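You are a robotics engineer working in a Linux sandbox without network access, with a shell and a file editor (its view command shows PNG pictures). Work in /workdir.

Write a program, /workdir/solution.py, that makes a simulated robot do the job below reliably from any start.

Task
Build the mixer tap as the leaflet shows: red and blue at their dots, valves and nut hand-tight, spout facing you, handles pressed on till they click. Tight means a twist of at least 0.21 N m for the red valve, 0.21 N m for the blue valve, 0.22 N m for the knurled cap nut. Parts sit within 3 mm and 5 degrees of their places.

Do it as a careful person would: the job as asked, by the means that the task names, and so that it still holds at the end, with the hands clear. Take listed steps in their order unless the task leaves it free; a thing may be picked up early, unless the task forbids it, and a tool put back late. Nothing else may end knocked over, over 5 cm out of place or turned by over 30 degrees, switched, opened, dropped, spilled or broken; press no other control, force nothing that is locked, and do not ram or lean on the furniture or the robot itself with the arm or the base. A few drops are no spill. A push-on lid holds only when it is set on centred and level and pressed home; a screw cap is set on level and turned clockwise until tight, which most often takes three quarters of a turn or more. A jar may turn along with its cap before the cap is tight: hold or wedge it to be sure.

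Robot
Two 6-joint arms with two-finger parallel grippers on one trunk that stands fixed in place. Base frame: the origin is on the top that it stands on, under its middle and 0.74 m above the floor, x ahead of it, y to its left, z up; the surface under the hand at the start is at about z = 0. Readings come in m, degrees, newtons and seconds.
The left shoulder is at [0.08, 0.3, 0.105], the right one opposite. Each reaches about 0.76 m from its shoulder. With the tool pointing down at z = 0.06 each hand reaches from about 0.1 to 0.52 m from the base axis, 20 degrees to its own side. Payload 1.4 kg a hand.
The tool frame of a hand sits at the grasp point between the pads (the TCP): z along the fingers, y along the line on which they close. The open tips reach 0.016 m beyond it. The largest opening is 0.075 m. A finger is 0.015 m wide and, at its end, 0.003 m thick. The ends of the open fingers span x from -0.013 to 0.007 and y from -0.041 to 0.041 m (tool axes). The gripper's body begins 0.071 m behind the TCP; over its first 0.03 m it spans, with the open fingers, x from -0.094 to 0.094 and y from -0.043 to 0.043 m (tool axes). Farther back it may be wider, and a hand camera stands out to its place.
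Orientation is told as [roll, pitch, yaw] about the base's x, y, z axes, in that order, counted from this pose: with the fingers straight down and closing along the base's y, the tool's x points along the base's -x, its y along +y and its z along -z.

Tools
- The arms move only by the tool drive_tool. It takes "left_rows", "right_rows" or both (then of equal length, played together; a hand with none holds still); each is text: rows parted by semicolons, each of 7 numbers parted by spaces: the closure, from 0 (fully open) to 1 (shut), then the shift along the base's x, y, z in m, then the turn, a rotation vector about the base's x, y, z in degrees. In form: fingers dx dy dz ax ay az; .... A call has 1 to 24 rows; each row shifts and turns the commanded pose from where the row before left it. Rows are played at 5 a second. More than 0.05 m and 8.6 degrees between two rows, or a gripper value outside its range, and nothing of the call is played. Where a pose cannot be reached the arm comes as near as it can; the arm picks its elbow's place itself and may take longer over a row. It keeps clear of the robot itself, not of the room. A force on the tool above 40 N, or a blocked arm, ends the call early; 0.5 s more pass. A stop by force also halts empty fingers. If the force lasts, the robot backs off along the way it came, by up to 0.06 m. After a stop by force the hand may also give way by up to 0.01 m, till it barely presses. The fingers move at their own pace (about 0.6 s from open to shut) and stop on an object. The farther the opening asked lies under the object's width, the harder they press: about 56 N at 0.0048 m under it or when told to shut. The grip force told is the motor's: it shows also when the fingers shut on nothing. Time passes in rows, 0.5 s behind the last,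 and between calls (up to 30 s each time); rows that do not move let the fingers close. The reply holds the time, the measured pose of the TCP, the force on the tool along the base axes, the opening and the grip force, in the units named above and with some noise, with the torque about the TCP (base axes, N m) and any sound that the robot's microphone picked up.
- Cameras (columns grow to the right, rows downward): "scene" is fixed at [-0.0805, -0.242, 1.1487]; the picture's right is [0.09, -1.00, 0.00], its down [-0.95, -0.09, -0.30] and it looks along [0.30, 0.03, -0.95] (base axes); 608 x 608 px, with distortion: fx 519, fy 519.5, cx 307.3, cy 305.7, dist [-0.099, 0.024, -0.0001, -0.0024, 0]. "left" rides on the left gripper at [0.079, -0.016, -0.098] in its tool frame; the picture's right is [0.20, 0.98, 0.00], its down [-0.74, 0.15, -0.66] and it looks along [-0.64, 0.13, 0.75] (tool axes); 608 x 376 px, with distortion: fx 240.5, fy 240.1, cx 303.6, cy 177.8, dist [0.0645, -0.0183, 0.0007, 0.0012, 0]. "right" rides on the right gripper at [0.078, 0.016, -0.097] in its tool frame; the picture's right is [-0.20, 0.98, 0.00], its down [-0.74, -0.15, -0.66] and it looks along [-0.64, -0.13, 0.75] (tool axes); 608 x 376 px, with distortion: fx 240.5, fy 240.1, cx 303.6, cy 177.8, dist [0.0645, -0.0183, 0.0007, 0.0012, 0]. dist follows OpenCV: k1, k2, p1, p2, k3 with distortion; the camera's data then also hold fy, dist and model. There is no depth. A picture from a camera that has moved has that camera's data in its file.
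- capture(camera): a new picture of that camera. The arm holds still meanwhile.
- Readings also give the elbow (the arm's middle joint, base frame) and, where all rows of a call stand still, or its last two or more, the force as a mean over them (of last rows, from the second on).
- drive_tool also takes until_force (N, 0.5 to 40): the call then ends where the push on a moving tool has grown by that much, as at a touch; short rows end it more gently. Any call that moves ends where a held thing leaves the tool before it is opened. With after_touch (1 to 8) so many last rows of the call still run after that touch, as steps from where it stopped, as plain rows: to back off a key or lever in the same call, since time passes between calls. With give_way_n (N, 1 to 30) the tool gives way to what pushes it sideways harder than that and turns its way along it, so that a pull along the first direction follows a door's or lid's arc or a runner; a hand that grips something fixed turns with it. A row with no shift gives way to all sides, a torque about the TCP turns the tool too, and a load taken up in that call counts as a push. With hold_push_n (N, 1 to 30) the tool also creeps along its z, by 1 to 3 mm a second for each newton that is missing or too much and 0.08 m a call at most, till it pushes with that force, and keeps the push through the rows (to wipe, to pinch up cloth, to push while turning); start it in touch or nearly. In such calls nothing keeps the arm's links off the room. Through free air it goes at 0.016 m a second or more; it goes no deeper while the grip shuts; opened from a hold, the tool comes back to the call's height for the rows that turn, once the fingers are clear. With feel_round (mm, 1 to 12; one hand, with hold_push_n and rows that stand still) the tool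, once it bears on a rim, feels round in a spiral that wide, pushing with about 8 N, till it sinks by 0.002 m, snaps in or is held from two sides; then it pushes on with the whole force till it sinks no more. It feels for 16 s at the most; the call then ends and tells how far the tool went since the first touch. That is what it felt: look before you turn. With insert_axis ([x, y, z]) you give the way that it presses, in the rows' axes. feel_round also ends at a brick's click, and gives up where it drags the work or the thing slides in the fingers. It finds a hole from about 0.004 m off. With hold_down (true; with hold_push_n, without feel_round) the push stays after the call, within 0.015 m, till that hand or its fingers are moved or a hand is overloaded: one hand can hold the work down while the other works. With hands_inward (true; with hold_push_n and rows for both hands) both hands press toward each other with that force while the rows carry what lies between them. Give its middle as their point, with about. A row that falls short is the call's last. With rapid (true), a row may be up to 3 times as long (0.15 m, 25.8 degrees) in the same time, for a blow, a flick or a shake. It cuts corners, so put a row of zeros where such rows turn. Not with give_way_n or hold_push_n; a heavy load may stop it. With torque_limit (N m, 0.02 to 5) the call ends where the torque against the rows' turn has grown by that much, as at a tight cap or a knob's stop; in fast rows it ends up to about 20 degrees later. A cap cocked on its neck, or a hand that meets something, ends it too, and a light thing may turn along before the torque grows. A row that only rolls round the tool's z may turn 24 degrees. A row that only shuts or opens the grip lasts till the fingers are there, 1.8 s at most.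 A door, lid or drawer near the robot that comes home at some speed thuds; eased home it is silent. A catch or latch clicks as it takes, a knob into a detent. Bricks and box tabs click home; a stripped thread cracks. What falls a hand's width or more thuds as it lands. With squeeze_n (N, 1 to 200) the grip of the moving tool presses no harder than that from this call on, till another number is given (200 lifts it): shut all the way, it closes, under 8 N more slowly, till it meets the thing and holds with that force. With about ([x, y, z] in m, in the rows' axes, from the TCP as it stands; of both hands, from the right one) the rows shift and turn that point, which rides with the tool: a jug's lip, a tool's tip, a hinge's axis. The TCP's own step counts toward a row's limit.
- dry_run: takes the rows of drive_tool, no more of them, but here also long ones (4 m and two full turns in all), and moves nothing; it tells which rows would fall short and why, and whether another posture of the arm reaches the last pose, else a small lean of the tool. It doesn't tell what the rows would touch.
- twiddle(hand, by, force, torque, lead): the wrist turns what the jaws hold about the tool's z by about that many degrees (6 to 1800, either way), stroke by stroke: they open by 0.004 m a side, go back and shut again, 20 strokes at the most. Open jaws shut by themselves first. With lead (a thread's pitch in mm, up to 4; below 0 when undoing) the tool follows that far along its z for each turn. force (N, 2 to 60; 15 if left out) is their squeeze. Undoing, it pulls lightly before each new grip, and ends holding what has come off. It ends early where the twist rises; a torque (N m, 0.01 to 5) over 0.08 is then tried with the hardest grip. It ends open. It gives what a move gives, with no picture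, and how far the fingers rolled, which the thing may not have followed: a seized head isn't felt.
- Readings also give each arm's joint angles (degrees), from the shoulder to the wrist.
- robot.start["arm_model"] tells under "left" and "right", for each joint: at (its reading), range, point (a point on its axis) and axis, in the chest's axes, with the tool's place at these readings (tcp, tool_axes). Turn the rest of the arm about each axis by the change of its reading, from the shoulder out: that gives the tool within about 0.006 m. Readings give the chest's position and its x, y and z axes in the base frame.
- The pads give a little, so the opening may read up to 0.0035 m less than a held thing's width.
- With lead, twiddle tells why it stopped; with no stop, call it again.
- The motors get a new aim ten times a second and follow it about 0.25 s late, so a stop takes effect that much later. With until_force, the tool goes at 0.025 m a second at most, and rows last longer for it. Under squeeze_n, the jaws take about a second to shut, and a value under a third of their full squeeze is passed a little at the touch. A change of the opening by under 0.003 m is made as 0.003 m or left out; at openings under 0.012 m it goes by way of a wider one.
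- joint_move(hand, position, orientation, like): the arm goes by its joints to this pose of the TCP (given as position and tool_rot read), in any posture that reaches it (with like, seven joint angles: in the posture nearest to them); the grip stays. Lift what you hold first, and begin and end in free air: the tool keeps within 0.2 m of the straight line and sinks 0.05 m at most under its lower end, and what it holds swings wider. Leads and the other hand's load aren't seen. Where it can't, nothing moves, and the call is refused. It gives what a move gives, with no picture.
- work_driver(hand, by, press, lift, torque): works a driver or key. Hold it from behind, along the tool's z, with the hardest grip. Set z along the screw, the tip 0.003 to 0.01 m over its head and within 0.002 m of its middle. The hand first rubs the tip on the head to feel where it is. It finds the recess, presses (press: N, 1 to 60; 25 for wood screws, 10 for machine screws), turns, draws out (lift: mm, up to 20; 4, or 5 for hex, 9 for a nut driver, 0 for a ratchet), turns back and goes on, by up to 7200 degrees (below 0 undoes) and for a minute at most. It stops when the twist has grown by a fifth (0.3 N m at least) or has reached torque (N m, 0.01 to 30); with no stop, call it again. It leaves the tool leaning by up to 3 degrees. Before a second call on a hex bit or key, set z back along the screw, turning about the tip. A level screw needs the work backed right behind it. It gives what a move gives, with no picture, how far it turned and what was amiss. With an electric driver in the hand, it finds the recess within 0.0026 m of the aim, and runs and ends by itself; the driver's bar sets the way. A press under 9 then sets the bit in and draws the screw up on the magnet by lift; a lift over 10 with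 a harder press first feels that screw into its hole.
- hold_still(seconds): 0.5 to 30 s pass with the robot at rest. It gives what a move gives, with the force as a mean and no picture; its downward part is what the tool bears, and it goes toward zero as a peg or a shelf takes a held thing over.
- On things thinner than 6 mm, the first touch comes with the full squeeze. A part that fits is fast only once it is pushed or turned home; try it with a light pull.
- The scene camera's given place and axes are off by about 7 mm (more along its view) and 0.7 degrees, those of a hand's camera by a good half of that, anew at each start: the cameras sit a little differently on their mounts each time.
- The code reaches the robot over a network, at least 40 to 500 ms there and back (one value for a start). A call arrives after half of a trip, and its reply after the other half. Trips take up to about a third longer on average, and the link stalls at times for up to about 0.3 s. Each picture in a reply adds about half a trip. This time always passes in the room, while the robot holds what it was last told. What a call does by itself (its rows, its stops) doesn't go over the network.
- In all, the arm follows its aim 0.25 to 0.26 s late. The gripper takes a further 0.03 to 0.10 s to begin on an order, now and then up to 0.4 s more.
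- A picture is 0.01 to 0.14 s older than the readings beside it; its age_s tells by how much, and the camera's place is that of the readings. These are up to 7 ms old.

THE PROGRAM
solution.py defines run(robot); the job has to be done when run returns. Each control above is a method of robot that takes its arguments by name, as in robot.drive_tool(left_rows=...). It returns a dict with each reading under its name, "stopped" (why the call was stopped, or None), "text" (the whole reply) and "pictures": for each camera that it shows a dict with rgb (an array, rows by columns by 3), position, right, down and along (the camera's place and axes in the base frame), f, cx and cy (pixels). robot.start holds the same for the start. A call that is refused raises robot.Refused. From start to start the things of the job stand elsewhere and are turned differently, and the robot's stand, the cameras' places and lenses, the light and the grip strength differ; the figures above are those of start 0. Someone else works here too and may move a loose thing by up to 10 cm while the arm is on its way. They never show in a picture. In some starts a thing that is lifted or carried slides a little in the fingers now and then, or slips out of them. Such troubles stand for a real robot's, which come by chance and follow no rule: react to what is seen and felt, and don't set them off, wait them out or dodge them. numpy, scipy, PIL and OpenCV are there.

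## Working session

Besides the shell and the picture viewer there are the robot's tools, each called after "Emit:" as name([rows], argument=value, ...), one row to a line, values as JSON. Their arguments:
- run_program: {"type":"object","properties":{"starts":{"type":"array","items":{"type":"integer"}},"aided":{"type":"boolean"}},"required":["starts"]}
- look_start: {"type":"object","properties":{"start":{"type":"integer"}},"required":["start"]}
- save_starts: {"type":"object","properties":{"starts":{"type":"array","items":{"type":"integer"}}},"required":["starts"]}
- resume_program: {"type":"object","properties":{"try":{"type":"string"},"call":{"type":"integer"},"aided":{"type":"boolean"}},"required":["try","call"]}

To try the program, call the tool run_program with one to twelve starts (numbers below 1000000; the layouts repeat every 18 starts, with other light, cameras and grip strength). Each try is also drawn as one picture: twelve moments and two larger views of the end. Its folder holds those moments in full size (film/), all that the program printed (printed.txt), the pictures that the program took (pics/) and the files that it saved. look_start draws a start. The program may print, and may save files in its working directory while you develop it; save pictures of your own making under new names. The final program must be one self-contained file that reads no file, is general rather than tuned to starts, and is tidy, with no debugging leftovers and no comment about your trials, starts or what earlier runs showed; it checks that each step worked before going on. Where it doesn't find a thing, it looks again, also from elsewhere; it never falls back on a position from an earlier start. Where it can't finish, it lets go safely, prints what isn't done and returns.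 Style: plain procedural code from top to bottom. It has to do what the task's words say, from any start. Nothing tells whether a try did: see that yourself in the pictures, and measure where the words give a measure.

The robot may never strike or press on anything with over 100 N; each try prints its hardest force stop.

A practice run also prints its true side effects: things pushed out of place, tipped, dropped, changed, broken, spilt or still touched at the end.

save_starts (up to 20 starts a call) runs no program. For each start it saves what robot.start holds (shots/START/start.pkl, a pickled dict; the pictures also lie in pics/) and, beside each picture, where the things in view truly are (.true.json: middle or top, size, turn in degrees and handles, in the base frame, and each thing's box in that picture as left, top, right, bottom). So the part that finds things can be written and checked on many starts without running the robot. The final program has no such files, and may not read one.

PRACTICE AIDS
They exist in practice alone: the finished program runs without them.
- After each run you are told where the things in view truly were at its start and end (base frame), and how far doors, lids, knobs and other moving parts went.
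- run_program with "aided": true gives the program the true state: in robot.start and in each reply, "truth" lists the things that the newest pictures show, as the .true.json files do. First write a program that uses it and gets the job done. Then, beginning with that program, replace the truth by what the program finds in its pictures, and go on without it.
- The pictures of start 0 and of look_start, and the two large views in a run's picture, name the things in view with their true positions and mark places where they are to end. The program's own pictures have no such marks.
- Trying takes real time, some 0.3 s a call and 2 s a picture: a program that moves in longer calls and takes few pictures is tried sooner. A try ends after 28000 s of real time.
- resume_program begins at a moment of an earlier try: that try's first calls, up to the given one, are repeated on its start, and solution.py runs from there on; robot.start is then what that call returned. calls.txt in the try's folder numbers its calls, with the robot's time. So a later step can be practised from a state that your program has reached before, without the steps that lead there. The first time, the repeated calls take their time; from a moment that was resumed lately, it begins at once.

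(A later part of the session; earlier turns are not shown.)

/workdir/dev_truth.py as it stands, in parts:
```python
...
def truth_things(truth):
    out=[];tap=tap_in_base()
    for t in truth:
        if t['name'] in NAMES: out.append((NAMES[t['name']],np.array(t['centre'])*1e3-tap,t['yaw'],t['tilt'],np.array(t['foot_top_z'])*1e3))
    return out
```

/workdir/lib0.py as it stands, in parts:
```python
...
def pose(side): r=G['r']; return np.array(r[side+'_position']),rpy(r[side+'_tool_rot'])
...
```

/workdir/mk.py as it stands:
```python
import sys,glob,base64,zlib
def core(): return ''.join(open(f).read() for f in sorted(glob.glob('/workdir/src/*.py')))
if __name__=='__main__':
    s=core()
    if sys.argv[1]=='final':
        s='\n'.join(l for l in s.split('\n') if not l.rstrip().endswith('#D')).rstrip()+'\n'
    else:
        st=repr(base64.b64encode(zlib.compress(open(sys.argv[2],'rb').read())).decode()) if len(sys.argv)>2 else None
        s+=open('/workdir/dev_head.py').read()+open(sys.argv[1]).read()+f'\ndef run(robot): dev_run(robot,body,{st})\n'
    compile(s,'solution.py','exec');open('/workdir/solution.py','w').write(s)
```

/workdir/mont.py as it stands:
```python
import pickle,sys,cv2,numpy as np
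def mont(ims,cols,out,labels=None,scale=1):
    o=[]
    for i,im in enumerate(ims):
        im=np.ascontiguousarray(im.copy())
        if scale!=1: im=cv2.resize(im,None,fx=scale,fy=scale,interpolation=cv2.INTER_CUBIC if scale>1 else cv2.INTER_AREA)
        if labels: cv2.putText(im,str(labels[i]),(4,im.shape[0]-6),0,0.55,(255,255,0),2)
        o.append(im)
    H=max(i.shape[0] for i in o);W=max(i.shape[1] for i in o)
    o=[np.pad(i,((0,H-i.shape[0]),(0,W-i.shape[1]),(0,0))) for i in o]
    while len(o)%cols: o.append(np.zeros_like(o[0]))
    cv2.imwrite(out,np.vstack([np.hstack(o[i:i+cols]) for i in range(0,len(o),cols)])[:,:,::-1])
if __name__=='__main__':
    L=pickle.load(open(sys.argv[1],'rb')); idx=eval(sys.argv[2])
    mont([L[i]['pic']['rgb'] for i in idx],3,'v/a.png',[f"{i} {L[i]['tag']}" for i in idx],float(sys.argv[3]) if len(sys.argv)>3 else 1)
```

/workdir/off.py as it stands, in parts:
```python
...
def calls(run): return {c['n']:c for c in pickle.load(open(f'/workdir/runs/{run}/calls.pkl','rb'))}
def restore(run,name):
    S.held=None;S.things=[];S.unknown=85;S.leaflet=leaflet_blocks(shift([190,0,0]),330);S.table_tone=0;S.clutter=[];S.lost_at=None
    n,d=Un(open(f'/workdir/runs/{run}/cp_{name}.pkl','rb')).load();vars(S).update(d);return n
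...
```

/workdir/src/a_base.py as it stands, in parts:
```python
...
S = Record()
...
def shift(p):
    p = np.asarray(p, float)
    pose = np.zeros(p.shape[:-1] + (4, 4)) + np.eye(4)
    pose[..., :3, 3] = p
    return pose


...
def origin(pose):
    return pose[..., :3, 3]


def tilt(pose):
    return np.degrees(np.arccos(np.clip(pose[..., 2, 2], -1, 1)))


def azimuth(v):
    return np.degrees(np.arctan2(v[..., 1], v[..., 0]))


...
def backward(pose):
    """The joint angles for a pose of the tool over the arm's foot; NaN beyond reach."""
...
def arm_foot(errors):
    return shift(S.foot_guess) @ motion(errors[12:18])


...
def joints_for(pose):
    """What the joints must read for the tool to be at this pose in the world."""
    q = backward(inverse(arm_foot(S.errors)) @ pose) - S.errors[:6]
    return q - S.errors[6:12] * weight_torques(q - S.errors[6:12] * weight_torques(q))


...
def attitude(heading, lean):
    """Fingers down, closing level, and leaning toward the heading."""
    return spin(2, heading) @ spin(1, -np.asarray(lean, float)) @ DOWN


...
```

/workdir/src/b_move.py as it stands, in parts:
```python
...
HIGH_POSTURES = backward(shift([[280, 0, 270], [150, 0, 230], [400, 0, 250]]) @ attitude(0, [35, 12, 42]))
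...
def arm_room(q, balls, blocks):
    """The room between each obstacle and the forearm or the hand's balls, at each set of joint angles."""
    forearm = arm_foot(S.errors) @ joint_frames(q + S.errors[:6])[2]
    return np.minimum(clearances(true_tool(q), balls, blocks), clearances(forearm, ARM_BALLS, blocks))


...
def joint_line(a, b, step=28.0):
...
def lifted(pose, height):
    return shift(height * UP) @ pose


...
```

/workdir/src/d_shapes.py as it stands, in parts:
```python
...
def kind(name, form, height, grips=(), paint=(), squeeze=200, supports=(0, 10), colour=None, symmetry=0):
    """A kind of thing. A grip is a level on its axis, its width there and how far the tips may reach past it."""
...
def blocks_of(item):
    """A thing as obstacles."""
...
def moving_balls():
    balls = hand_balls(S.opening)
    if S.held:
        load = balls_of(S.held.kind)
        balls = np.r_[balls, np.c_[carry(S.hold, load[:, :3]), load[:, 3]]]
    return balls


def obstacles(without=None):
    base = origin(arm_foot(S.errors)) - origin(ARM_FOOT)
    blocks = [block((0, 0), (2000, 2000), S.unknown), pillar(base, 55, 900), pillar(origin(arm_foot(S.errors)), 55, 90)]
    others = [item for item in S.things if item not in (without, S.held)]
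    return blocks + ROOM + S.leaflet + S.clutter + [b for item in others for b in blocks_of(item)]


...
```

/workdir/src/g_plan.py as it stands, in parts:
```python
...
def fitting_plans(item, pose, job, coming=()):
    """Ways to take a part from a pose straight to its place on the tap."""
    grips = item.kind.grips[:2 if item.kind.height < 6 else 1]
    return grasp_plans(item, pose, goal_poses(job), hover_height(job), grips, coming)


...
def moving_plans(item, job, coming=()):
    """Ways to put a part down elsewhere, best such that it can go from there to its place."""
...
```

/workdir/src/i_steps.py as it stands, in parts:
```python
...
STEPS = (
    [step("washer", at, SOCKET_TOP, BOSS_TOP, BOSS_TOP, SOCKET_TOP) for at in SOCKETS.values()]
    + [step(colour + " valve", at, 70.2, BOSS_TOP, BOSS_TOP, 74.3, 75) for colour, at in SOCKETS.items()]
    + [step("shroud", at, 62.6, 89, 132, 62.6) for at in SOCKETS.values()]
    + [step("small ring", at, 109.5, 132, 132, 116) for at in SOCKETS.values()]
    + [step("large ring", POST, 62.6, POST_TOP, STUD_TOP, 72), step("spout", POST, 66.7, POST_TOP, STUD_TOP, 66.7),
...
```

```bash
cd /workdir; cat dev_head.py off.py; cat hb.py st.py mv.py lg.py t.py d2.py runall.sh; ls; ls runs | head -80
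```

```text
# ---- development harness
import pickle,time,traceback,os,io,base64,zlib
np.set_printoptions(precision=2,suppress=True,linewidth=220)
LOG=io.StringIO()
def note(*a):
    print('[%d]'%getattr(getattr(S,'robot',None),'count',0),*[round(float(x),2) if isinstance(x,(float,np.floating)) else x for x in a],file=LOG)
class Spy:
    def __init__(s,robot,count=0): s._r=robot;s.count=count;s.start=robot.start;s.Refused=robot.Refused;s.log=[];s.truth=robot.start.get('truth')
    def __getattr__(s,name):
        def f(**kw):
            r=getattr(s._r,name)(**kw);s.count+=1
            if r.get('truth'): s.truth=r['truth']
            l={k:v for k,v in r.items() if k!='pictures'};l['pictures']={k:{a:b for a,b in c.items() if a!='rgb'} for k,c in (r.get('pictures') or {}).items()}
            s.log.append(dict(n=s.count,name=name,kw=kw,reply=l,errors=getattr(S,'errors',None),foot=getattr(S,'foot_guess',None)));return r
        return f
class Pk(pickle.Pickler):
    def persistent_id(s,o):
        if isinstance(o,Record) and hasattr(o,'grips'): return ('kind',o.name)
        if isinstance(o,Record) and hasattr(o,'seat'): return ('job',STEPS.index(o))
        if o is Record: return ('cls','')
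class Un(pickle.Unpickler):
    def persistent_load(s,p): return Record if p[0]=='cls' else STEPS[p[1]] if p[0]=='job' else {**KINDS,'tray':TRAY,'rest':REST}[p[1]]
def checkpoint(name):
    d={k:v for k,v in vars(S).items() if k!='robot'}
    d['reading']={k:v for k,v in d['reading'].items() if k!='pictures'}
    v=d.get('open_view')
    if v: d['open_view']=Record(free=v.free,lens=v.lens,dist=v.dist)
    with open('cp_%s.pkl'%name,'wb') as f: Pk(f).dump((S.robot.count,d))
    note('checkpoint',name)
def dev_run(robot,body,state=None):
    t0=time.time();c0=time.process_time();count=0;S.clutter=[];S.lost_at=None
    if state: count,d=Un(io.BytesIO(zlib.decompress(base64.b64decode(state)))).load();vars(S).update(d)
    spy=Spy(robot,count);S.robot=spy
    try: body(spy)
    except Exception: e=traceback.format_exc();note(e);print(e[-900:])
    finally:
        print('calls',spy.count,'real %.0f cpu %.0f'%(time.time()-t0,time.process_time()-c0))
        pickle.dump(spy.log,open('calls.pkl','wb'));open('log.txt','w').write(LOG.getvalue());pickle.dump(KEPT,open('kept.pkl','wb'))
KEPT=[]
def keep(view,tag,items):
    KEPT.append(dict(call=view.call,tag=tag,items=items,hold=getattr(S,'hold',None),truth=S.robot.truth,held=S.held.kind.name if S.held else None,things=[(i.kind.name,i.pose,bool(i.fitted)) for i in S.things]))

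exec(open('/workdir/dev_truth.py').read())
ASSIST=False
def said(): return [l for l in S.reading['text'].split('\n') if not l.startswith(('left','right','chest','t:'))]
def truth_near(sort,pose):
    est=carry(pose,sort.middle if sort.name!='spout' else SPOUT_MID);T=[t for t in truth_things(S.robot.truth or []) if t[0]==sort.name]
    return est,(min(T,key=lambda t:length(t[1]-est)) if T else None)
def truth_of(item):
    est,t=truth_near(item.kind,item.pose)
    if t: note('   TRUE',t[1],'est-true',est-t[1],'tilt',t[3],'yaw',t[2])
def assist(view,tap):
    P=held_pose(tap);est,t=truth_near(S.held.kind,P)
    if t:
        ray=unit(est-origin(inverse(tap)@view.eye));d=(est-t[1])@ray
        note('   HELD est-true',est-t[1],'along ray %.1f'%d,'tilt %.1f true %s'%(tilt(P),t[3]))
        if ASSIST and S.held.kind.name!='spout': S.hold=inverse(view.tool)@tap@shift(-d*ray)@P
SPOUT_MID=[54,0,38]
# offline helpers: exec(open('off.py').read())
import mk,sys,json,glob
exec(compile(mk.core()+open('/workdir/dev_head.py').read(),'core','exec'))
from mont import mont
LOG=sys.stdout
def calls(run): return {c['n']:c for c in pickle.load(open(f'/workdir/runs/{run}/calls.pkl','rb'))}
def restore(run,name):
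    S.held=None;S.things=[];S.unknown=85;S.leaflet=leaflet_blocks(shift([190,0,0]),330);S.table_tone=0;S.clutter=[];S.lost_at=None
    n,d=Un(open(f'/workdir/runs/{run}/cp_{name}.pkl','rb')).load();vars(S).update(d);return n
def load_view(run,n,C=None):
    C=C or calls(run);k=n
    while 'right_position' not in C[k]['reply']: k-=1
    take_reading(C[k]['reply']);pic=dict(C[n]['reply']['pictures']['right']);fs=sorted(glob.glob(f'/workdir/runs/{run}/pics/*_right.png'),key=lambda f:int(f.split('/')[-1].split('_')[0]));sh=shots(C);pic['rgb']=cv2.imread(fs[len(fs)-len(sh)+sh.index(n)])[:,:,::-1]
    v=make_view(pic,S.q,S.opening);v.call=n;return v
def shots(C): return [n for n,c in C.items() if c['name']=='capture' and 'right' in c['reply']['pictures']]
def overlay(v,items,ctr=None,half=70,scale=4,gamma=.7,mask=False):
    im=((v.rgb/255.)**gamma*255).astype('uint8')
    if mask: im[v.free==0]//=2
    if ctr is None: o=np.zeros(2)
    else:
        m=np.clip(project(v,np.array(ctr,float)),-200,800).astype(int);o=m-half;im=np.pad(im,((400,600),(400,400),(0,0)))[o[1]+400:o[1]+400+2*half,o[0]+400:o[0]+400+2*half]
    im=cv2.resize(im,None,fx=scale,fy=scale,interpolation=cv2.INTER_CUBIC)
    for k,(form,pose,*scr) in enumerate(items):
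        for u in (project(v,seen_outline(v,form,pose,scr[0] if scr else None)[0])-o+.5)*scale-.5: cv2.circle(im,(int(round(u[0])),int(round(u[1]))),1 if scale>1.5 else 0,[(0,255,0),(255,0,255),(0,255,255),(255,255,0)][k%4],-1)
    return im
def kept(run,sel=lambda k:True,half=80,scale=2.5,cols=4,dots=True,out='v/a.png'):
    C=calls(run);ims=[];lab=[]
    for k in pickle.load(open(f'/workdir/runs/{run}/kept.pkl','rb')):
        if not sel(k): continue
        v=kept_view(run,k,C);items=[(assembly() if n=='tap' else KINDS[n].form,p) for n,p in k['items']]
        n,p=k['items'][0]
        ims.append(overlay(v,items*dots,None,scale=1.3)[:340] if n=='tap' and half<100 else overlay(v,items*dots,carry(p,[0,0,90] if n=='tap' else KINDS[n].middle),half,scale));lab.append('%d %s'%(k['call'],k['tag']))
    mont(ims,cols,out,lab)
def kept_view(run,k,C):
    if getattr(S,'tone_of',None)!=run:
        f=sorted(glob.glob(f'/workdir/runs/{run}/cp_*.pkl'));S.table_tone=Un(open(f[0] if 'cal' not in f[0] else f[1],'rb')).load()[1]['table_tone'] if f else np.array([.2,-.4,5]);S.tone_of=run
    S.errors=C[k['call']]['errors'];S.foot_guess=C[k['call']]['foot'];AK={**KINDS,'tray':TRAY,'rest':REST}
    S.things=[Record(kind=AK[n],pose=p,fitted=f) for n,p,f in k['things']];return load_view(run,k['call'],C)
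def fit_dims(build,x0,obs,free=None,reaches=(4,3,2,1.5,1.5,1.2,1.2),sx=1.0):
    """obs: list of [view,pose,spread,hiding]; joint fit of dimensions and poses"""
    x=np.array(x0,float);free=list(range(len(x))) if free is None else free;pri=[o[1] for o in obs]
    for reach in reaches:
        H=np.eye(len(free))/sx**2;g=(np.array(x0,float)-x)[free]/sx**2;form=build(x);res=[]
        for o,p0 in zip(obs,pri):
            v=o[0];f=fit([v],form,o[1],o[2],None,o[3],p0,(reach,reach));o[1]=f.pose
            P,W=seen_outline(v,form,f.pose,o[3])
            if len(P)<8: continue
            uv,n=normals(v,P,W);gap,w=nearest_edges(v,uv,n,reach);res+=list(gap[w>.5]);w=w/(1+(3*gap/reach)**2)/.6
            J=[]
            for i in free:
                y=x.copy();y[i]+=.002;Q=seen_outline(v,build(y),f.pose,o[3])[0]
                d=length(P[:,None]-Q[None]);k=d.argmin(1);J.append(((project(v,Q[k])-uv)*n).sum(1)/.002*(d.min(1)<.02))
            piv=shift(origin(f.pose));K=((project(v,carry(piv@motion(.01*np.eye(6))@inverse(piv),P))-uv)*n).sum(2)/.01
            J=np.array(J);A=np.linalg.inv((K*w)@K.T+np.diag(1/np.array(o[2],float)**2));B=(J*w)@K.T
            H+=(J*w)@J.T-B@A@B.T;g+=J@(w*gap)
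        x[free]+=np.linalg.solve(H,g)
    print('dims',x,'sd',np.sqrt(np.diag(np.linalg.inv(H))),'median gap',np.median(np.abs(res)).round(2),len(res));return x
# replays looks before and after each grip against the truth
exec(open('/workdir/off.py').read())
exec(os.environ.get('X',''))
def episodes(run,names):
    C=calls(run);K=pickle.load(open(f'runs/{run}/kept.pkl','rb'));taps={k['call']:k['items'][0][1] for k in K if k['tag']=='tap'};E=[];last=None
    for k in K:
        if k['tag'] not in ('inspect','hold'): continue
        if k['tag']=='inspect' and (last!='inspect' or len(E[-1])==2): E.append([])
        last=k['tag'];k['tap']=taps.get(k['call'])
        if E: E[-1].append(k)
    return C,[e for e in E if len(e)>2 and (not names or e[0]['items'][0][0].endswith(names))]
def replay(run,names):
    global LOG,look,set_opening,keep,check_hold
    LOG=io.StringIO();keep=lambda *a:0;check_hold=lambda:0;C,E=episodes(run,names);out=[]
    for e in E:
        sort=KINDS[e[0]['items'][0][0]];item=None
        for j,k in enumerate(e):
            v=kept_view(run,k,C);S.robot=Record(truth=k['truth'],count=k['call']);look=lambda:v;ok='';hid=None
            me=min((i for i in S.things if i.kind is sort),key=lambda i:length(origin(i.pose)-origin(k['items'][0][1])))
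            if item is None: item=me;item.pose=grounded(sort,item.pose);S.held=None
            else: S.things=[item if i is me else i for i in S.things]
            item.fitted=False
            try:
                if j<2: inspect(item,j==0);P=item.pose
                else:
                    if j==2:
                        g=max(n for n,c in C.items() if n<k['call'] and 'squeeze_n' in c['kw']);take_reading(C[g-1]['reply']);set_opening=lambda *a,**kw:take_reading(C[g]['reply'])
                        shut_on(item,min(sort.grips,key=lambda r:abs(r[1]-C[g]['reply']['right_opening']*1e3)));v=kept_view(run,k,C);S.things=[item if i.kind is sort and np.allclose(i.pose,me.pose) else i for i in S.things]
                    hid=None if k['tap'] is None else moved_solids(assembly(item).solids,k['tap']);measure_hold(v,hid);P=v.tool@S.hold
            except Failed: ok='FAILED';P=item.pose if j<2 or not S.held else v.tool@S.hold
            T=np.eye(4) if k['tap'] is None else k['tap'];est,t=truth_near(sort,inverse(T)@P)
            if t: out.append(dict(run=run,call=k['call'],j=j,name=sort.name,e=est-t[1],tilt=tilt(inverse(T)@P),true=t[3],depth=(est-t[1])@unit(est-origin(inverse(T)@v.eye)),tap=k['tap'] is not None,ok=ok,line=LOG.getvalue().split('\n')[-2].split(sort.name)[-1],im=overlay(v,[(sort.form,P,hid)],carry(P,sort.middle),50 if sort.height<6 else 75,3.2 if sort.height<6 else 2.1)))
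            if ok and j<3: break
    return out
if __name__=='__main__':
    import multiprocessing as mp,re
    runs=sorted(r.split('/')[-1] for p in sys.argv[1].split(',') for r in glob.glob('runs/%s*'%p));names=tuple(sys.argv[2].split(',')) if len(sys.argv)>2 and sys.argv[2] else None
    lim=float(sys.argv[3]) if len(sys.argv)>3 else 2.2
    with mp.Pool(2) as p: R=sum(p.starmap(replay,[(r,names) for r in runs]),[])
    for n in dict.fromkeys(r['name'] if 'ring' in r['name'] else r['name'].split()[-1] for r in R):
        for lab,sel in (('look2',lambda r:r['j']==1),('attap',lambda r:r['tap'])):
            Q=[r for r in R if r['name'].endswith(n) and sel(r)]
            if Q:
                x=np.array([[length(r['e'][:2]),r['e'][2],r['depth'],r['tilt']-r['true']] for r in Q])
                print('%-10s %s n %d xy med %.1f p90 %.1f max %.1f | z %.1f sd %.1f | depth %.1f sd %.1f | tilt sd %.1f | failed %d'%(n,lab,len(x),*np.percentile(x[:,0],[50,90,100]),np.median(x[:,1]),x[:,1].std(),np.median(x[:,2]),x[:,2].std(),x[:,3].std(),sum(bool(r['ok']) for r in Q)))
    bad=[r for r in R if r['ok'] or (r['tap'] and (length(r['e'][:2])>lim or abs(r['tilt']-r['true'])>5))];seen={};show=[]
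    for r in bad:
        k=(r['run'],r['name']);seen[k]=seen.get(k,0)+1
        if seen[k]<=2: show.append(r)
    for r in show[:15]: print(r['run'][-2:],r['call'],r['j'],r['name'],r['e'].round(1),'%.0f/%d'%(r['tilt'],r['true']),re.sub(' +',' ',r['line']),r['ok'])
    if show: mont([r['im'] for r in show[:15]],5,'v/a.png',['%s %d'%(r['run'][-2:],r['call']) for r in show[:15]])
import sys,re,glob,numpy as np,collections
D=collections.defaultdict(lambda:collections.defaultdict(list))
for f in sorted(glob.glob(f'runs/{sys.argv[1]}_*/log.txt')):
    st=None;s=f.split('start')[1].split('/')[0];first=True
    for l in open(f):
        num=lambda t:[float(x) for x in re.findall(r'-?\d+\.?\d*(?:e-?\d+)?',t)]
        b=l.split('] ',1)[-1].strip()
        if b.startswith('=== STEP'): st=b[9:];D[st]['pecks'].append(0);first=True
        if st is None: continue
        if b.startswith('peck '): D[st]['pecks'][-1]+=1
        if b.startswith('gripped'): D[st]['open'].append(num(b)[0])
        if b.startswith('HELD') and D[st]['pecks'][-1]==0: v=num(b);D[st]['held'].append((s,np.hypot(v[0],v[1]),v[3],v[4]-v[5]))
        if b.startswith('TRUE') and first: v=num(b);first=False;D[st]['true'].append('%s:%d/%d'%(s,v[2],v[6]))
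for st,d in D.items():
    h=np.array([x[1:] for x in d['held']]).reshape(-1,3)
    print(st,'pecks',*d['pecks'],'| open %.1f-%.1f'%(min(d['open']+[99]),max(d['open']+[0])),'| xy err med %.1f max %.1f depth %.1f tilt sd %.1f'%(np.median(h[:,0]),h[:,0].max(),np.median(h[:,1]),h[:,2].std()) if len(h) else '','|',*d['true'])
import pickle,glob,sys,numpy as np
for f in sorted(glob.glob(f'runs/{sys.argv[1]}*/calls.pkl')):
    C=pickle.load(open(f,'rb'));known={};out=[];hand=[]
    for c in C:
        r=c['reply']
        if 'right_position' in r: hand.append((c['n'],np.array(r['right_position'])*1e3))
        if 'left the tool' in (r.get('stopped') or ''): out.append('%d LEFT TOOL open %.0f'%(c['n'],r['right_opening']*1e3))
        if 'heard' in r.get('text','') and 'snap' not in r['text']: out.append('%d %s'%(c['n'],[l for l in r['text'].split('\n') if 'heard' in l]))
        for t in r.get('truth') or []:
            p=np.array(t['centre'])*1e3;L=known.setdefault(t['name'],[])
            if all(np.linalg.norm(p-q)>6 for q in L):
                if c['n']>60 and L and min(np.linalg.norm(p-h) for n,h in hand[-400:])>32 and p[2]<55: out.append('%d %s now %s tilt %d'%(c['n'],t['name'],p.round(),t['tilt']))
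                L.append(p)
    print(f.split('/')[1],out)
import sys,re
run=sys.argv[1];pat=sys.argv[2] if len(sys.argv)>2 else '.';a=int(sys.argv[3]) if len(sys.argv)>3 else 0;b=int(sys.argv[4]) if len(sys.argv)>4 else 10**9
n=0
for l in open(f'/workdir/runs/{run}/log.txt'):
    m=re.match(r'\[(\d+)\]',l)
    if m:n=int(m.group(1))
    if a<=n<=b and re.search(pat,l): print(re.sub(r'\[ ','[',re.sub(r' +',' ',l.rstrip())).replace(' ]',']'))
exec(open('off.py').read())
LOG=io.StringIO()
run=sys.argv[1];restore(run,'det');t0=time.time();out=[]
def move_aside(plan):
    out.append('   move %s cost %.1f lean %d grip %s to %s'%(plan.item.kind.name,plan.cost,plan.lean,plan.grip,origin(plan.goal).round()));plan.item.pose=plan.goal
prepare()
o=[]
for job in STEPS:
    L=loose(job.kind)
    if not L: o.append('none');continue
    direct=sorted((p for i in L for p in fitting_plans(i,i.pose,job)),key=lambda p:p.cost)
    if not direct or direct[0].cost>12:
        m=moving_plans(L[0],job);out.append('   %s direct %s moves %s at %s tilt %d yaw %d r %d'%(job.kind.name,[round(p.cost,1) for p in direct[:1]],[round(p.cost,1) for p in m[:1]],carry(L[0].pose,job.kind.middle).round(),tilt(L[0].pose),azimuth(L[0].pose[:3,2]),length(origin(L[0].pose)-origin(arm_foot(S.errors)))))
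    it=direct[0].item if direct else L[0];o.append('%.0f/%d'%(direct[0].cost,direct[0].lean) if direct else 'X')
    it.fitted=True;it.pose=part_pose(job,job.seat)
print(run,'%.0fs'%(time.time()-t0),' '.join(o));print('\n'.join(out))
exec(open('off.py').read());exec(open('dev_truth.py').read())
LOG=io.StringIO()
run=sys.argv[1]
restore(run,'cal');C=calls(run);vs=[load_view(run,n,C) for n in shots(C)]
T={}
for c in C.values():
    for t in c['reply'].get('truth') or []: T[(t['name'],tuple(t['centre']))]=t
TT=truth_things(T.values());t0=time.time()
find_furnishings(vs);o=[]
for sort in KINDS.values():
    n=sum(j.kind is sort for j in STEPS);got=add_things(vs,sort,n)
    o+=['MISSING '+sort.name]*(n-len(got))
    for i in got:
        p=carry(i.pose,sort.middle if sort.name!='spout' else [54.5,0,37]);d=min([length((t[1]-p)) for t in TT if t[0]==sort.name]+[999])
        if d>6: o.append('%s off %.0f %s'%(sort.name,d,p.round()))
S.unknown=0;S.robot=Record(count=max(C));os.chdir('runs/'+run);checkpoint('det')
print(run,'%.0fs'%(time.time()-t0),o)
cat runs/LAY | xargs -P2 -n1 env OMP_NUM_THREADS=1 OPENBLAS_NUM_THREADS=1 python "$@"
ba.py
cal.py
cam.py
d1.py
d2.py
dev_head.py
dev_truth.py
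e1.py
errfit.py
ffit.py
ffit2.py
ffit3.py
ffit4.py
g1.py
g2.py
g3.py
g4.py
g5.py
g6.py
g7.py
g8.py
g9.py
gfit.py
hb.py
kin.py
lg.py
lib0.py
mk.py
mont.py
mv.py
off.py
p1.py
pics
runall.sh
runs
s1.py
s2.py
shots
solution.py
src
st.py
start0
t.py
t0.py
t1.py
t10.py
t2.py
t3.py
t4.py
t5.py
t6.py
t7.py
t8.py
t9.py
truepose.py
v
002_start1
003_start16
004_start18
004_start19
005_start4
006_start4
008_start0
008_start1
008_start9
009_start1
010_start2
010_start3
010_start4
010_start5
010_start6
010_start7
010_start8
010_start9
011_start4
012_start4
013_start4
014_start4
015_start4
016_start4
017_start4
018_start4
019_start10
019_start11
019_start12
019_start13
019_start14
019_start15
019_start16
019_start17
019_start5
019_start7
019_start8
020_start7
021_start7
022_start7
023_start7
024_start4
025_start18
025_start20
025_start21
025_start22
025_start23
025_start24
025_start26
025_start27
025_start28
025_start29
025_start30
025_start31
LAY
```

```bash
cd /workdir; cat dev_truth.py; ls runs/025_start21 runs/025_start21/film; python st.py 025; for r in runs/025*; do echo $r; tail -n 3 $r/printed.txt; done
```

```text
NAMES={'black sealing washer':'washer','valve shroud':'shroud','small white ring':'small ring','large white ring':'large ring','swivel spout':'spout','red valve':'red valve','blue valve':'blue valve','red-capped handle':'red handle','blue-capped handle':'blue handle','knurled cap nut':'nut'}
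def tap_in_base():
    f=origin(ARM_FOOT)-origin(arm_foot(S.errors));return np.array([348 if f[0]>323 else 298,round(f[1]/50)*50,0])
def truth_things(truth):
    out=[];tap=tap_in_base()
    for t in truth:
        if t['name'] in NAMES: out.append((NAMES[t['name']],np.array(t['centre'])*1e3-tap,t['yaw'],t['tilt'],np.array(t['foot_top_z'])*1e3))
    return out
runs/025_start21:
calls.pkl
calls.txt
cp_cal.pkl
cp_det.pkl
cp_prep.pkl
cp_s1.pkl
cp_s10.pkl
cp_s11.pkl
cp_s12.pkl
cp_s13.pkl
cp_s14.pkl
cp_s2.pkl
cp_s3.pkl
cp_s4.pkl
cp_s5.pkl
cp_s6.pkl
cp_s7.pkl
cp_s8.pkl
cp_s9.pkl
film
film.png
kept.pkl
log.txt
pics
printed.txt
solution.py

runs/025_start21/film:
00_0s.png
01_36s.png
02_90s.png
03_159s.png
04_228s.png
05_362s.png
06_500s.png
07_768s.png
08_900s.png
09_1053s.png
10_1296s.png
11_1473s.png
0 washer pecks 1 1 1 1 1 3 2 1 2 1 | open 32.8-33.5 | xy err med 0.6 max 3.1 depth 0.4 tilt sd 2.6 | 18:84/0 20:84/0 21:84/0 22:86/9 23:85/6 24:86/9 26:84/0 28:86/8 29:84/0 31:84/0
1 washer pecks 1 10 1 1 1 1 2 1 1 1 | open 32.9-33.7 | xy err med 0.9 max 1.6 depth 0.6 tilt sd 0.8 | 18:84/0 20:84/0 21:84/0 22:84/0 23:86/10 24:84/0 26:84/0 28:84/0 29:84/0 31:84/0
2 red valve pecks 0 1 1 1 1 0 1 1 2 0 | open 0.0-29.7 | xy err med 1.3 max 2.5 depth 1.4 tilt sd 0.8 | 20:105/0 21:105/0 22:105/0 23:105/0 26:105/0 28:105/0 29:105/0
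3 blue valve pecks 8 4 1 1 1 8 2 | open 28.9-29.7 | xy err med 1.6 max 3.7 depth 1.6 tilt sd 1.8 | 20:105/0 21:105/0 22:105/0 23:105/0 26:105/0 28:105/0 29:105/0
4 shroud pecks 12 1 1 3 1 1 6 | open 0.0-43.3 | xy err med 1.2 max 9.9 depth 0.8 tilt sd 5.1 | 20:86/0 21:86/0 22:86/0 23:110/18 26:86/0 28:86/0 29:86/0
5 shroud pecks 1 1 6 2 1 2 | open 41.6-42.9 | xy err med 1.6 max 4.1 depth 1.9 tilt sd 3.3 | 20:86/0 21:86/0 22:86/0 26:86/0 28:86/0 29:86/0
6 small ring pecks 3 2 2 1 1 1 | open 19.8-20.7 | xy err med 0.7 max 2.3 depth 0.6 tilt sd 0.4 | 20:112/0 21:112/0 22:112/0 26:112/0 28:112/0 29:112/0
7 small ring pecks 0 5 1 1 1 2 | open 15.3-20.6 | xy err med 1.4 max 3.4 depth 0.6 tilt sd 11.8 | 21:112/0 22:112/0 26:112/0 28:112/0 29:112/0
8 large ring pecks 1 1 1 1 1 | open 36.4-36.7 | xy err med 0.9 max 3.2 depth 0.6 tilt sd 3.0 | 21:65/0 22:65/0 26:65/0 28:65/0 29:65/0
9 spout pecks 1 1 1 1 1 | open 35.2-35.5 | xy err med 3.5 max 5.2 depth 1.7 tilt sd 0.3 | 21:102/2 22:102/2 26:102/2 28:102/2 29:102/2
10 large ring pecks 1 1 10 5 2 | open 35.1-35.6 | xy err med 0.6 max 2.1 depth 0.3 tilt sd 4.4 | 21:117/2 22:117/2 28:117/2 29:117/2
11 nut pecks 1 1 1 1 | open 33.7-35.0 | xy err med 1.3 max 2.7 depth 0.7 tilt sd 0.9 | 21:138/0 22:138/0 28:138/0 29:138/0
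12 red handle pecks 2 8 1 1 | open 48.7-49.0 | xy err med 1.7 max 13.5 depth 1.9 tilt sd 1.7 | 21:129/0 22:129/0 28:129/0 29:129/0
13 blue handle pecks 1 1 5 2 | open 48.8-48.9 | xy err med 1.9 max 4.3 depth 1.8 tilt sd 0.5 | 21:129/0 22:129/0 28:129/0 29:129/0
runs/025_start18
<run_path>.Failed: it went wrong too often

calls 175 real 688 cpu 83
runs/025_start20
<run_path>.Failed: it went wrong too often

calls 809 real 1668 cpu 107
runs/025_start21
<run_path>.Failed: the arm was stopped on its way

calls 924 real 2065 cpu 110
runs/025_start22
<run_path>.Failed: the arm was stopped on its way

calls 984 real 2017 cpu 116
runs/025_start23
<run_path>.Failed: it went wrong too often

calls 754 real 1647 cpu 129
runs/025_start24
<run_path>.Failed: it went wrong too often

calls 180 real 691 cpu 93
runs/025_start26
<run_path>.Failed: it went wrong too often

calls 662 real 1382 cpu 89
runs/025_start27
<run_path>.Failed: it went wrong too often

calls 72 real 654 cpu 139
runs/025_start28
<run_path>.Failed: the arm was stopped on its way

calls 983 real 2579 cpu 119
runs/025_start29
<run_path>.Failed: the arm was stopped on its way

calls 1124 real 2369 cpu 158
runs/025_start30
<run_path>.Failed: it went wrong too often

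calls 227 real 942 cpu 204
runs/025_start31
<run_path>.Failed: it went wrong too often

calls 146 real 645 cpu 85
```

View /workdir/start0/pics/000_scene.png

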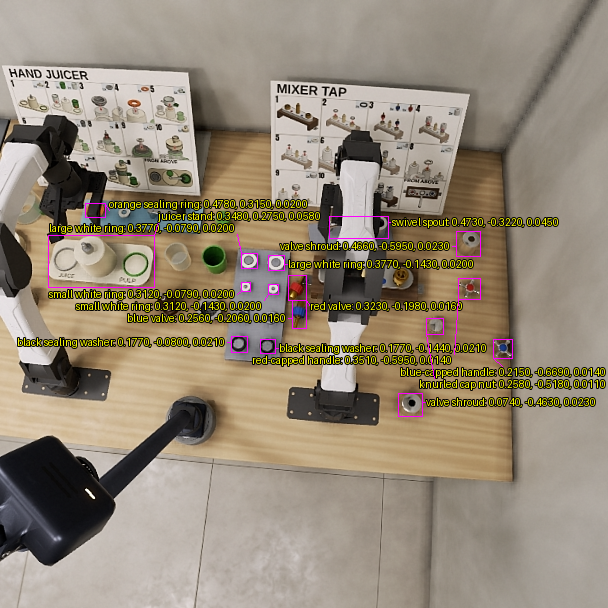

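```bash
cd /workdir; export OMP_NUM_THREADS=1; cat > x.py <<'E'
exec(open('off.py').read())
print(HIGH_POSTURES)
for p,l in (((150,0,230),12),((150,0,230),20),((170,0,230),20),((180,0,230),22),((160,0,200),14),((200,0,240),25)): print(p,l,backward(shift(p)@attitude(0,l)))
restore('025_start27','det')
for i in S.things: print(i.kind.name,origin(i.pose).round(),round(tilt(i.pose)),round(azimuth(i.pose[:3,2])))
print(origin(arm_foot(S.errors)),S.q)
E
python x.py; python lg.py 025_start27 'TROUBLE|take|prepare|stopped' | head -30; python lg.py 025_start24 'TROUBLE|take|prepare|stopped' | head -30;  python lg.py 025_start18 'TROUBLE|take|prepare|stopped' | head -40; python lg.py 025_start30 'TROUBLE|take|prepare|stopped' | head -30
```

```text
[[  0.   -12.74  85.6   72.14  90.     0.  ]
 [  0.   -21.52  95.95  93.57  90.     0.  ]
 [  0.     3.5   79.49  55.02  90.     0.  ]]
(150, 0, 230) 12 [  0.   -21.52  95.95  93.57  90.     0.  ]
(150, 0, 230) 20 [  0.   -28.26 100.12  88.13  90.     0.  ]
(170, 0, 230) 20 [  0.   -24.52  98.41  86.11  90.     0.  ]
(180, 0, 230) 22 [  0.   -24.38  98.75  83.63  90.     0.  ]
(160, 0, 200) 14 [  0.   -24.13 105.07  85.06  90.     0.  ]
(200, 0, 240) 25 [  0.   -22.18  95.74  81.44  90.     0.  ]
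tray [ 16. 236.   0.] 0 0
rest [118. -14.   0.] 0 0
red valve [ 35. 220.  22.] 90 177
blue valve [ 19. 135.  12.] 89 58
large ring [119. 206.  18.] 0 -160
large ring [117. 271.  18.] 0 119
small ring [ 53. 205.  17.] 2 52
small ring [ 52. 269.  17.] 3 55
washer [-83. 200.  19.] 1 -16
washer [-85. 264.  18.] 1 60
spout [116. -78.  11.] 2 87
red handle [  52. -204.   -3.] 0 -163
blue handle [ -47. -280.   -1.] 0 96
shroud [-122. -160.   -6.] 2 -127
shroud [ 130. -214.   -3.] 2 -28
nut [-92. -32.  -1.] 1 -109
[-234.68 -203.73   -2.62] [67.99  5.12 92.79 77.47 90.27 42.18]
[54] prepare red valve 9.41
[54] take red valve lean -65 cost 9.91 (26, 30, 5) 5.5 [63.86 46.01 60.69 62.22 114.14 63.69]
[55] TROUBLE no clear way for the arm
[57] prepare red valve 9.41
[57] take red valve lean -65 cost 9.91 (26, 30, 5) 5.5 [63.86 46.01 60.69 62.22 114.14 63.69]
[58] TROUBLE no clear way for the arm
[60] prepare red valve 9.41
[60] take red valve lean -65 cost 9.91 (26, 30, 5) 5.5 [63.86 46.01 60.69 62.22 114.14 63.69]
[61] TROUBLE no clear way for the arm
[63] prepare red valve 9.41
[63] take red valve lean -65 cost 9.91 (26, 30, 5) 5.5 [63.86 46.01 60.69 62.22 114.14 63.69]
[64] TROUBLE no clear way for the arm
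[65] prepare red valve 9.41
[65] take red valve lean -65 cost 9.91 (26, 30, 5) 5.5 [63.86 46.01 60.69 62.22 114.14 63.69]
[66] TROUBLE no clear way for the arm
[67] prepare red valve 9.41
[67] take red valve lean -65 cost 9.91 (26, 30, 5) 5.5 [63.86 46.01 60.69 62.22 114.14 63.69]
[68] TROUBLE no clear way for the arm
[69] prepare red valve 9.41
[69] take red valve lean -65 cost 9.91 (26, 30, 5) 5.5 [63.86 46.01 60.69 62.22 114.14 63.69]
[70] TROUBLE no clear way for the arm
[71] prepare red valve 9.41
[71] take red valve lean -65 cost 9.91 (26, 30, 5) 5.5 [63.86 46.01 60.69 62.22 114.14 63.69]
[72] TROUBLE no clear way for the arm
 if not hasattr(S,'done'): persist(prepare);S.done=0;checkpoint('prep')
[55] prepare red valve 9.25
[55] take red valve lean 75 cost 9.23 (26, 30, 5) 3.0 [52.15 13.96 116.87 47.89 104.33 -89.9]
[69] stopped None ["right hand out of reach, approached as far as the arm can: row 3 (row 3: the arm would meet the robot's body; short by 0.007 m and 0.0 degrees)"]
[70] stopped None ["right hand out of reach, approached as far as the arm can: row 1 (row 1: the arm would meet the robot's body; short by 0.008 m and 0.0 degrees)"]
[72] stopped None ["right hand out of reach, approached as far as the arm can: row 1 (row 1: the arm would meet the robot's body; short by 0.003 m and 0.0 degrees)"]
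[74] prepare blue valve 14.22
[74] take blue valve lean -85 cost 12.69 (8, 17, 5) 5.5 [32.25 27.87 93.14 60.07 85.05 -112.73]
[94] prepare large ring 2.32
[94] prepare large ring 2.86
[94] prepare small ring 2.53
[94] prepare small ring 2.26
[94] prepare washer 1.77
[94] prepare washer 1.7
[94] prepare spout 2.04
[94] prepare red handle 1.55
[94] prepare blue handle 1.9
[94] prepare shroud 1.58
[94] prepare shroud 1.5
[94] prepare nut 3.36
[94] take washer lean 10 cost 1.71 (2.5, 34, 3.5) 5.5 [58.32 26.36 91.73 53.16 86.13 -7.99]
[139] take washer lean 5 cost 1.77 (2.5, 34, 3.5) 5.5 [54.07 18.78 102.98 54.05 85.66 -22.24]
[164] take red valve lean 40 cost 5.44 (26, 30, 5) 5.5 [119.06 7.65 143.77 65.13 123.18 -33.88]
[165] TROUBLE no clear way for the arm
[167] take red valve lean 40 cost 5.44 (26, 30, 5) 5.5 [119.06 7.65 143.77 65.13 123.18 -33.88]
[168] TROUBLE no clear way for the arm
[169] take red valve lean 40 cost 5.44 (26, 30, 5) 5.5 [119.06 7.65 143.77 65.13 123.18 -33.88]
[170] TROUBLE no clear way for the arm
[171] take red valve lean 40 cost 5.44 (26, 30, 5) 5.5 [119.06 7.65 143.77 65.13 123.18 -33.88]
[172] TROUBLE no clear way for the arm
[173] take red valve lean 40 cost 5.44 (26, 30, 5) 5.5 [119.06 7.65 143.77 65.13 123.18 -33.88]
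[54] prepare red valve inf
[54] take red valve lean 110 cost 13.29 (26, 30, 5) 3.0 [26.88 -1.5 129.57 36.91 107.94 45.73]
[75] prepare blue valve 6.58
[75] prepare large ring 2.1
[75] prepare large ring 2.15
[75] prepare small ring 3.26
[75] prepare small ring 2.5
[75] prepare washer 1.79
[75] prepare washer 1.7
[75] prepare spout 2.09
[75] prepare red handle 1.59
[75] prepare blue handle inf
[75] prepare shroud 1.6
[75] prepare shroud 1.84
[75] prepare nut 3.06
[75] take washer lean 5 cost 1.69 (2.5, 34, 3.5) 5.5 [67.35 4.15 120.85 50.52 90.88 -25.48]
[103] take washer lean 10 cost 1.79 (2.5, 34, 3.5) 5.5 [58.69 -13.36 136.44 48.01 87.74 -33.92]
[128] take red valve lean 55 cost 6.13 (26, 30, 5) 5.5 [-82.98 22.44 115.27 47.26 57.45 77.5]
[130] stopped stopped in row 23 (right hand): the arm was blocked; the commanded pose is now the measured one []
[131] stopped stopped in row 4 (right hand): the arm was blocked; the commanded pose is now the measured one []
[131] TROUBLE the arm was stopped on its way
[132] take red valve lean 55 cost 6.13 (26, 30, 5) 5.5 [-82.98 22.44 115.27 47.26 57.45 77.5]
[134] stopped stopped in row 4 (right hand): the arm was blocked (forearm on something outside); the commanded pose is now the measured one []
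[135] stopped stopped in row 3 (right hand): the arm was blocked; the commanded pose is now the measured one []
[135] TROUBLE the arm was stopped on its way
[136] take red valve lean 55 cost 6.13 (26, 30, 5) 5.5 [-82.98 22.44 115.27 47.26 57.45 77.5]
[138] stopped stopped in row 3 (right hand): the arm was blocked; the commanded pose is now the measured one []
[139] stopped stopped in row 3 (right hand): the arm was blocked (forearm on something outside); the commanded pose is now the measured one []
[139] TROUBLE the arm was stopped on its way
[140] take red valve lean 55 cost 6.13 (26, 30, 5) 5.5 [-82.98 22.44 115.27 47.26 57.45 77.5]
[142] stopped stopped in row 3 (right hand): the arm was blocked (forearm on something outside); the commanded pose is now the measured one []
[143] stopped stopped in row 4 (right hand): the arm was blocked (forearm on something outside); the commanded pose is now the measured one []
[143] TROUBLE the arm was stopped on its way
[144] take red valve lean 55 cost 6.13 (26, 30, 5) 5.5 [-82.98 22.44 115.27 47.26 57.45 77.5]
[146] stopped stopped in row 4 (right hand): the arm was blocked; the commanded pose is now the measured one []
[147] stopped stopped in row 4 (right hand): the arm was blocked (forearm on something outside); the commanded pose is now the measured one []
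[147] TROUBLE the arm was stopped on its way
[148] take red valve lean 55 cost 6.13 (26, 30, 5) 5.5 [-82.98 22.44 115.27 47.26 57.45 77.5]
[150] stopped stopped in row 4 (right hand): the arm was blocked (forearm on something outside); the commanded pose is now the measured one []
[153] stopped stopped in row 2 (right hand): the arm was blocked (forearm on something outside); the commanded pose is now the measured one []
[54] prepare red valve 2.22
[54] prepare blue valve inf
[54] take blue valve lean 90 cost 10.99 (26, 30, 5) 5.5 [44.51 42.42 69.84 57.04 80.7 36.77]
[67] stopped None ['right hand out of reach, approached as far as the arm can: row 11 (row 11: joint 4 at its end (1 is at the shoulder); short by 0.018 m and 1.0 degrees)']
[68] stopped None ['right hand out of reach, approached as far as the arm can: row 1 (row 1: joint 4 at its end (1 is at the shoulder); short by 0.008 m and 0.0 degrees)']
[68] TROUBLE the arm was stopped on its way
[79] prepare red valve 2.22
[79] prepare blue valve inf
[79] take blue valve lean 100 cost 7.8 (26, 30, 5) 5.5 [-14.72 17.05 107.46 42.33 88.22 -0.33]
[90] stopped None ['right hand out of reach, approached as far as the arm can: row 9 (row 9: joint 4 at its end (1 is at the shoulder); short by 0.01 m and 0.0 degrees)']
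[91] stopped None ['right hand out of reach, approached as far as the arm can: row 1 (row 1: joint 4 at its end (1 is at the shoulder); short by 0.017 m and 0.0 degrees)']
[91] TROUBLE the arm was stopped on its way
[92] stopped None ['right hand out of reach, approached as far as the arm can: row 1 (row 1: joint 4 at its end (1 is at the shoulder); short by 0.016 m and 1.0 degrees)']
[101] prepare red valve 2.22
[101] prepare blue valve inf
[101] take blue valve lean 100 cost 7.55 (26, 30, 5) 5.5 [-14.65 16.42 107.58 42.9 88.21 -0.37]
[112] stopped None ['right hand out of reach, approached as far as the arm can: row 9 (row 9: joint 4 at its end (1 is at the shoulder); short by 0.009 m and 0.0 degrees)']
[113] stopped None ['right hand out of reach, approached as far as the arm can: row 1 (row 1: joint 4 at its end (1 is at the shoulder); short by 0.017 m and 0.0 degrees)']
[113] TROUBLE the arm was stopped on its way
[114] stopped None ['right hand out of reach, approached as far as the arm can: row 1 (row 1: joint 4 at its end (1 is at the shoulder); short by 0.005 m and 0.0 degrees)']
[124] prepare red valve 2.22
[124] prepare blue valve inf
[124] take blue valve lean 100 cost 7.58 (26, 30, 5) 5.5 [-14.72 16.62 108.02 42.35 88.16 -0.68]
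[135] stopped None ['right hand out of reach, approached as far as the arm can: row 9 (row 9: joint 4 at its end (1 is at the shoulder); short by 0.01 m and 0.0 degrees)']
[136] stopped None ['right hand out of reach, approached as far as the arm can: row 1 (row 1: joint 4 at its end (1 is at the shoulder); short by 0.017 m and 0.0 degrees)']
[136] TROUBLE the arm was stopped on its way
[146] prepare red valve 2.22
[146] prepare blue valve inf
[146] take blue valve lean 100 cost 7.49 (26, 30, 5) 5.5 [-14.62 16.47 108.16 42.18 88.19 -0.49]
[159] stopped None ['right hand out of reach, approached as far as the arm can: row 9 (row 9: joint 4 at its end (1 is at the shoulder); short by 0.01 m and 0.0 degrees)']
```

```bash
cd /workdir; export OMP_NUM_THREADS=1; cat > x.py <<'E'
exec(open('off.py').read())
restore('025_start27','det')
C=calls('025_start27')
T={}
for c in C.values():
    for t in c['reply'].get('truth') or []: T[t['name'],tuple(np.round(t['centre'],2))]=t
for t in truth_things(T.values()): print(t[0],t[1].round(),t[2],t[3])
item=[i for i in S.things if i.kind.name=='red valve'][0]
plans=fitting_plans(item,item.pose,STEPS[2])
plan=moving_plans(item,STEPS[2])[0]
top = max(b[7] for b in blocks_of(item))
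S.opening=41
for h in (0,10,20,30,40,50,60,70):
    g=joints_for(lifted(plan.pick,h));r=arm_room(g[None],moving_balls(),obstacles())[0];print(h,g,r.min(),np.round(obstacles()[r.argmin()],1))
print(top,plan.pick[2,3],S.leaflet[0])
goal=joints_for(lifted(plan.pick, min(top + 38 - plan.pick[2, 3], 70)))
for high in HIGH_POSTURES:
  for a,b in ((0,0),(.2,.2),(.45,.45),(1,1)):
    start=S.q
    corners = [start] + [q + share * (high - q) * [0, 1, 1, 1, 1, 0] for q, share in ((start, a), (goal, b)) if share] + [goal]
    fine = np.concatenate([joint_line(p, q, 12) for p, q in zip(corners, corners[1:])])
    room = arm_room(fine, moving_balls(), obstacles());i,j=np.unravel_index(room.argmin(),room.shape);print(a,b,i,len(fine),room.min(),np.round(obstacles()[j],1))
E
python x.py
```

```text
washer [-84. 264.  21.] -88.0 0
shroud [-122. -159.   23.] 141.0 0
small ring [ 51. 268.  20.] -88.0 0
large ring [115. 270.  20.] -88.0 0
washer [-82. 200.  21.] -88.0 0
shroud [ 128. -214.   23.] 57.0 0
small ring [ 52. 204.  20.] -88.0 0
large ring [117. 206.  20.] -88.0 0
spout [120. -23.  45.] 177.0 2
red valve [  2. 220.  25.] 87.0 90
red handle [  50. -203.   14.] 106.0 0
blue valve [ 33. 159.  16.] -123.0 90
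blue handle [ -47. -279.   14.] -167.0 0
nut [-93. -32.  11.] -93.0 0
0 [ 63.86  46.01  60.69  62.22 114.14  63.69] 4.327976226806641 [-15.9 202.9   1.    0.    0.    0.   13.5  21.5]
10 [ 63.85  45.91  58.6   64.41 114.13  63.67] 4.599857330322266 [ 10.4 221.3  -1.    0.1   9.   15.4   0.   36.9]
20 [ 63.83  45.92  56.29  66.69 114.13  63.66] 4.599880218505859 [ 10.4 221.3  -1.    0.1   9.   15.4   0.   36.9]
30 [ 63.82  46.08  53.75  69.08 114.13  63.65] 9.856677055358887 [ 10.4 221.3  -1.    0.1   9.   15.4   0.   36.9]
40 [ 63.81  46.39  50.93  71.59 114.13  63.64] 18.918434143066406 [ 10.4 221.3  -1.    0.1   9.   15.4   0.   36.9]
50 [ 63.8   46.89  47.76  74.26 114.13  63.62] 28.570920944213867 [ 10.4 221.3  -1.    0.1   9.   15.4   0.   36.9]
60 [ 63.79  47.63  44.13  77.14 114.12  63.61] 38.392845153808594 [ 10.4 221.3  -1.    0.1   9.   15.4   0.   36.9]
70 [ 63.77  48.7   39.87  80.34 114.12  63.6 ] 48.285011291503906 [ 10.4 221.3  -1.    0.1   9.   15.4   0.   36.9]
36.86863668512099 30.62582605237847 [np.float64(497.8172481057287), np.float64(-95.5301509892497), np.float64(0.9993908270190958), np.float64(0.03489949670250097), 312.0, 222, 0, 30]
0 0 2 21 -7.951080322265625 [-294.7   96.3    1.     0.     0.     0.    55.   900. ]
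0.2 0.2 6 28 -8.263519287109375 [-294.7   96.3    1.     0.     0.     0.    55.   900. ]
0.45 0.45 9 32 -9.281715393066406 [-294.7   96.3    1.     0.     0.     0.    55.   900. ]
1 1 19 43 -13.87283706665039 [-294.7   96.3    1.     0.     0.     0.    55.   900. ]
0 0 2 21 -7.951080322265625 [-294.7   96.3    1.     0.     0.     0.    55.   900. ]
0.2 0.2 8 30 -7.336517333984375 [-294.7   96.3    1.     0.     0.     0.    55.   900. ]
0.45 0.45 13 36 -7.0668792724609375 [-294.7   96.3    1.     0.     0.     0.    55.   900. ]
1 1 28 50 -7.12548828125 [-294.7   96.3    1.     0.     0.     0.    55.   900. ]
0 0 2 21 -7.951080322265625 [-294.7   96.3    1.     0.     0.     0.    55.   900. ]
0.2 0.2 5 27 -9.188941955566406 [-294.7   96.3    1.     0.     0.     0.    55.   900. ]
0.45 0.45 7 31 -10.0079345703125 [-294.7   96.3    1.     0.     0.     0.    55.   900. ]
1 1 6 39 -10.004768371582031 [-294.7   96.3    1.     0.     0.     0.    55.   900. ]
```

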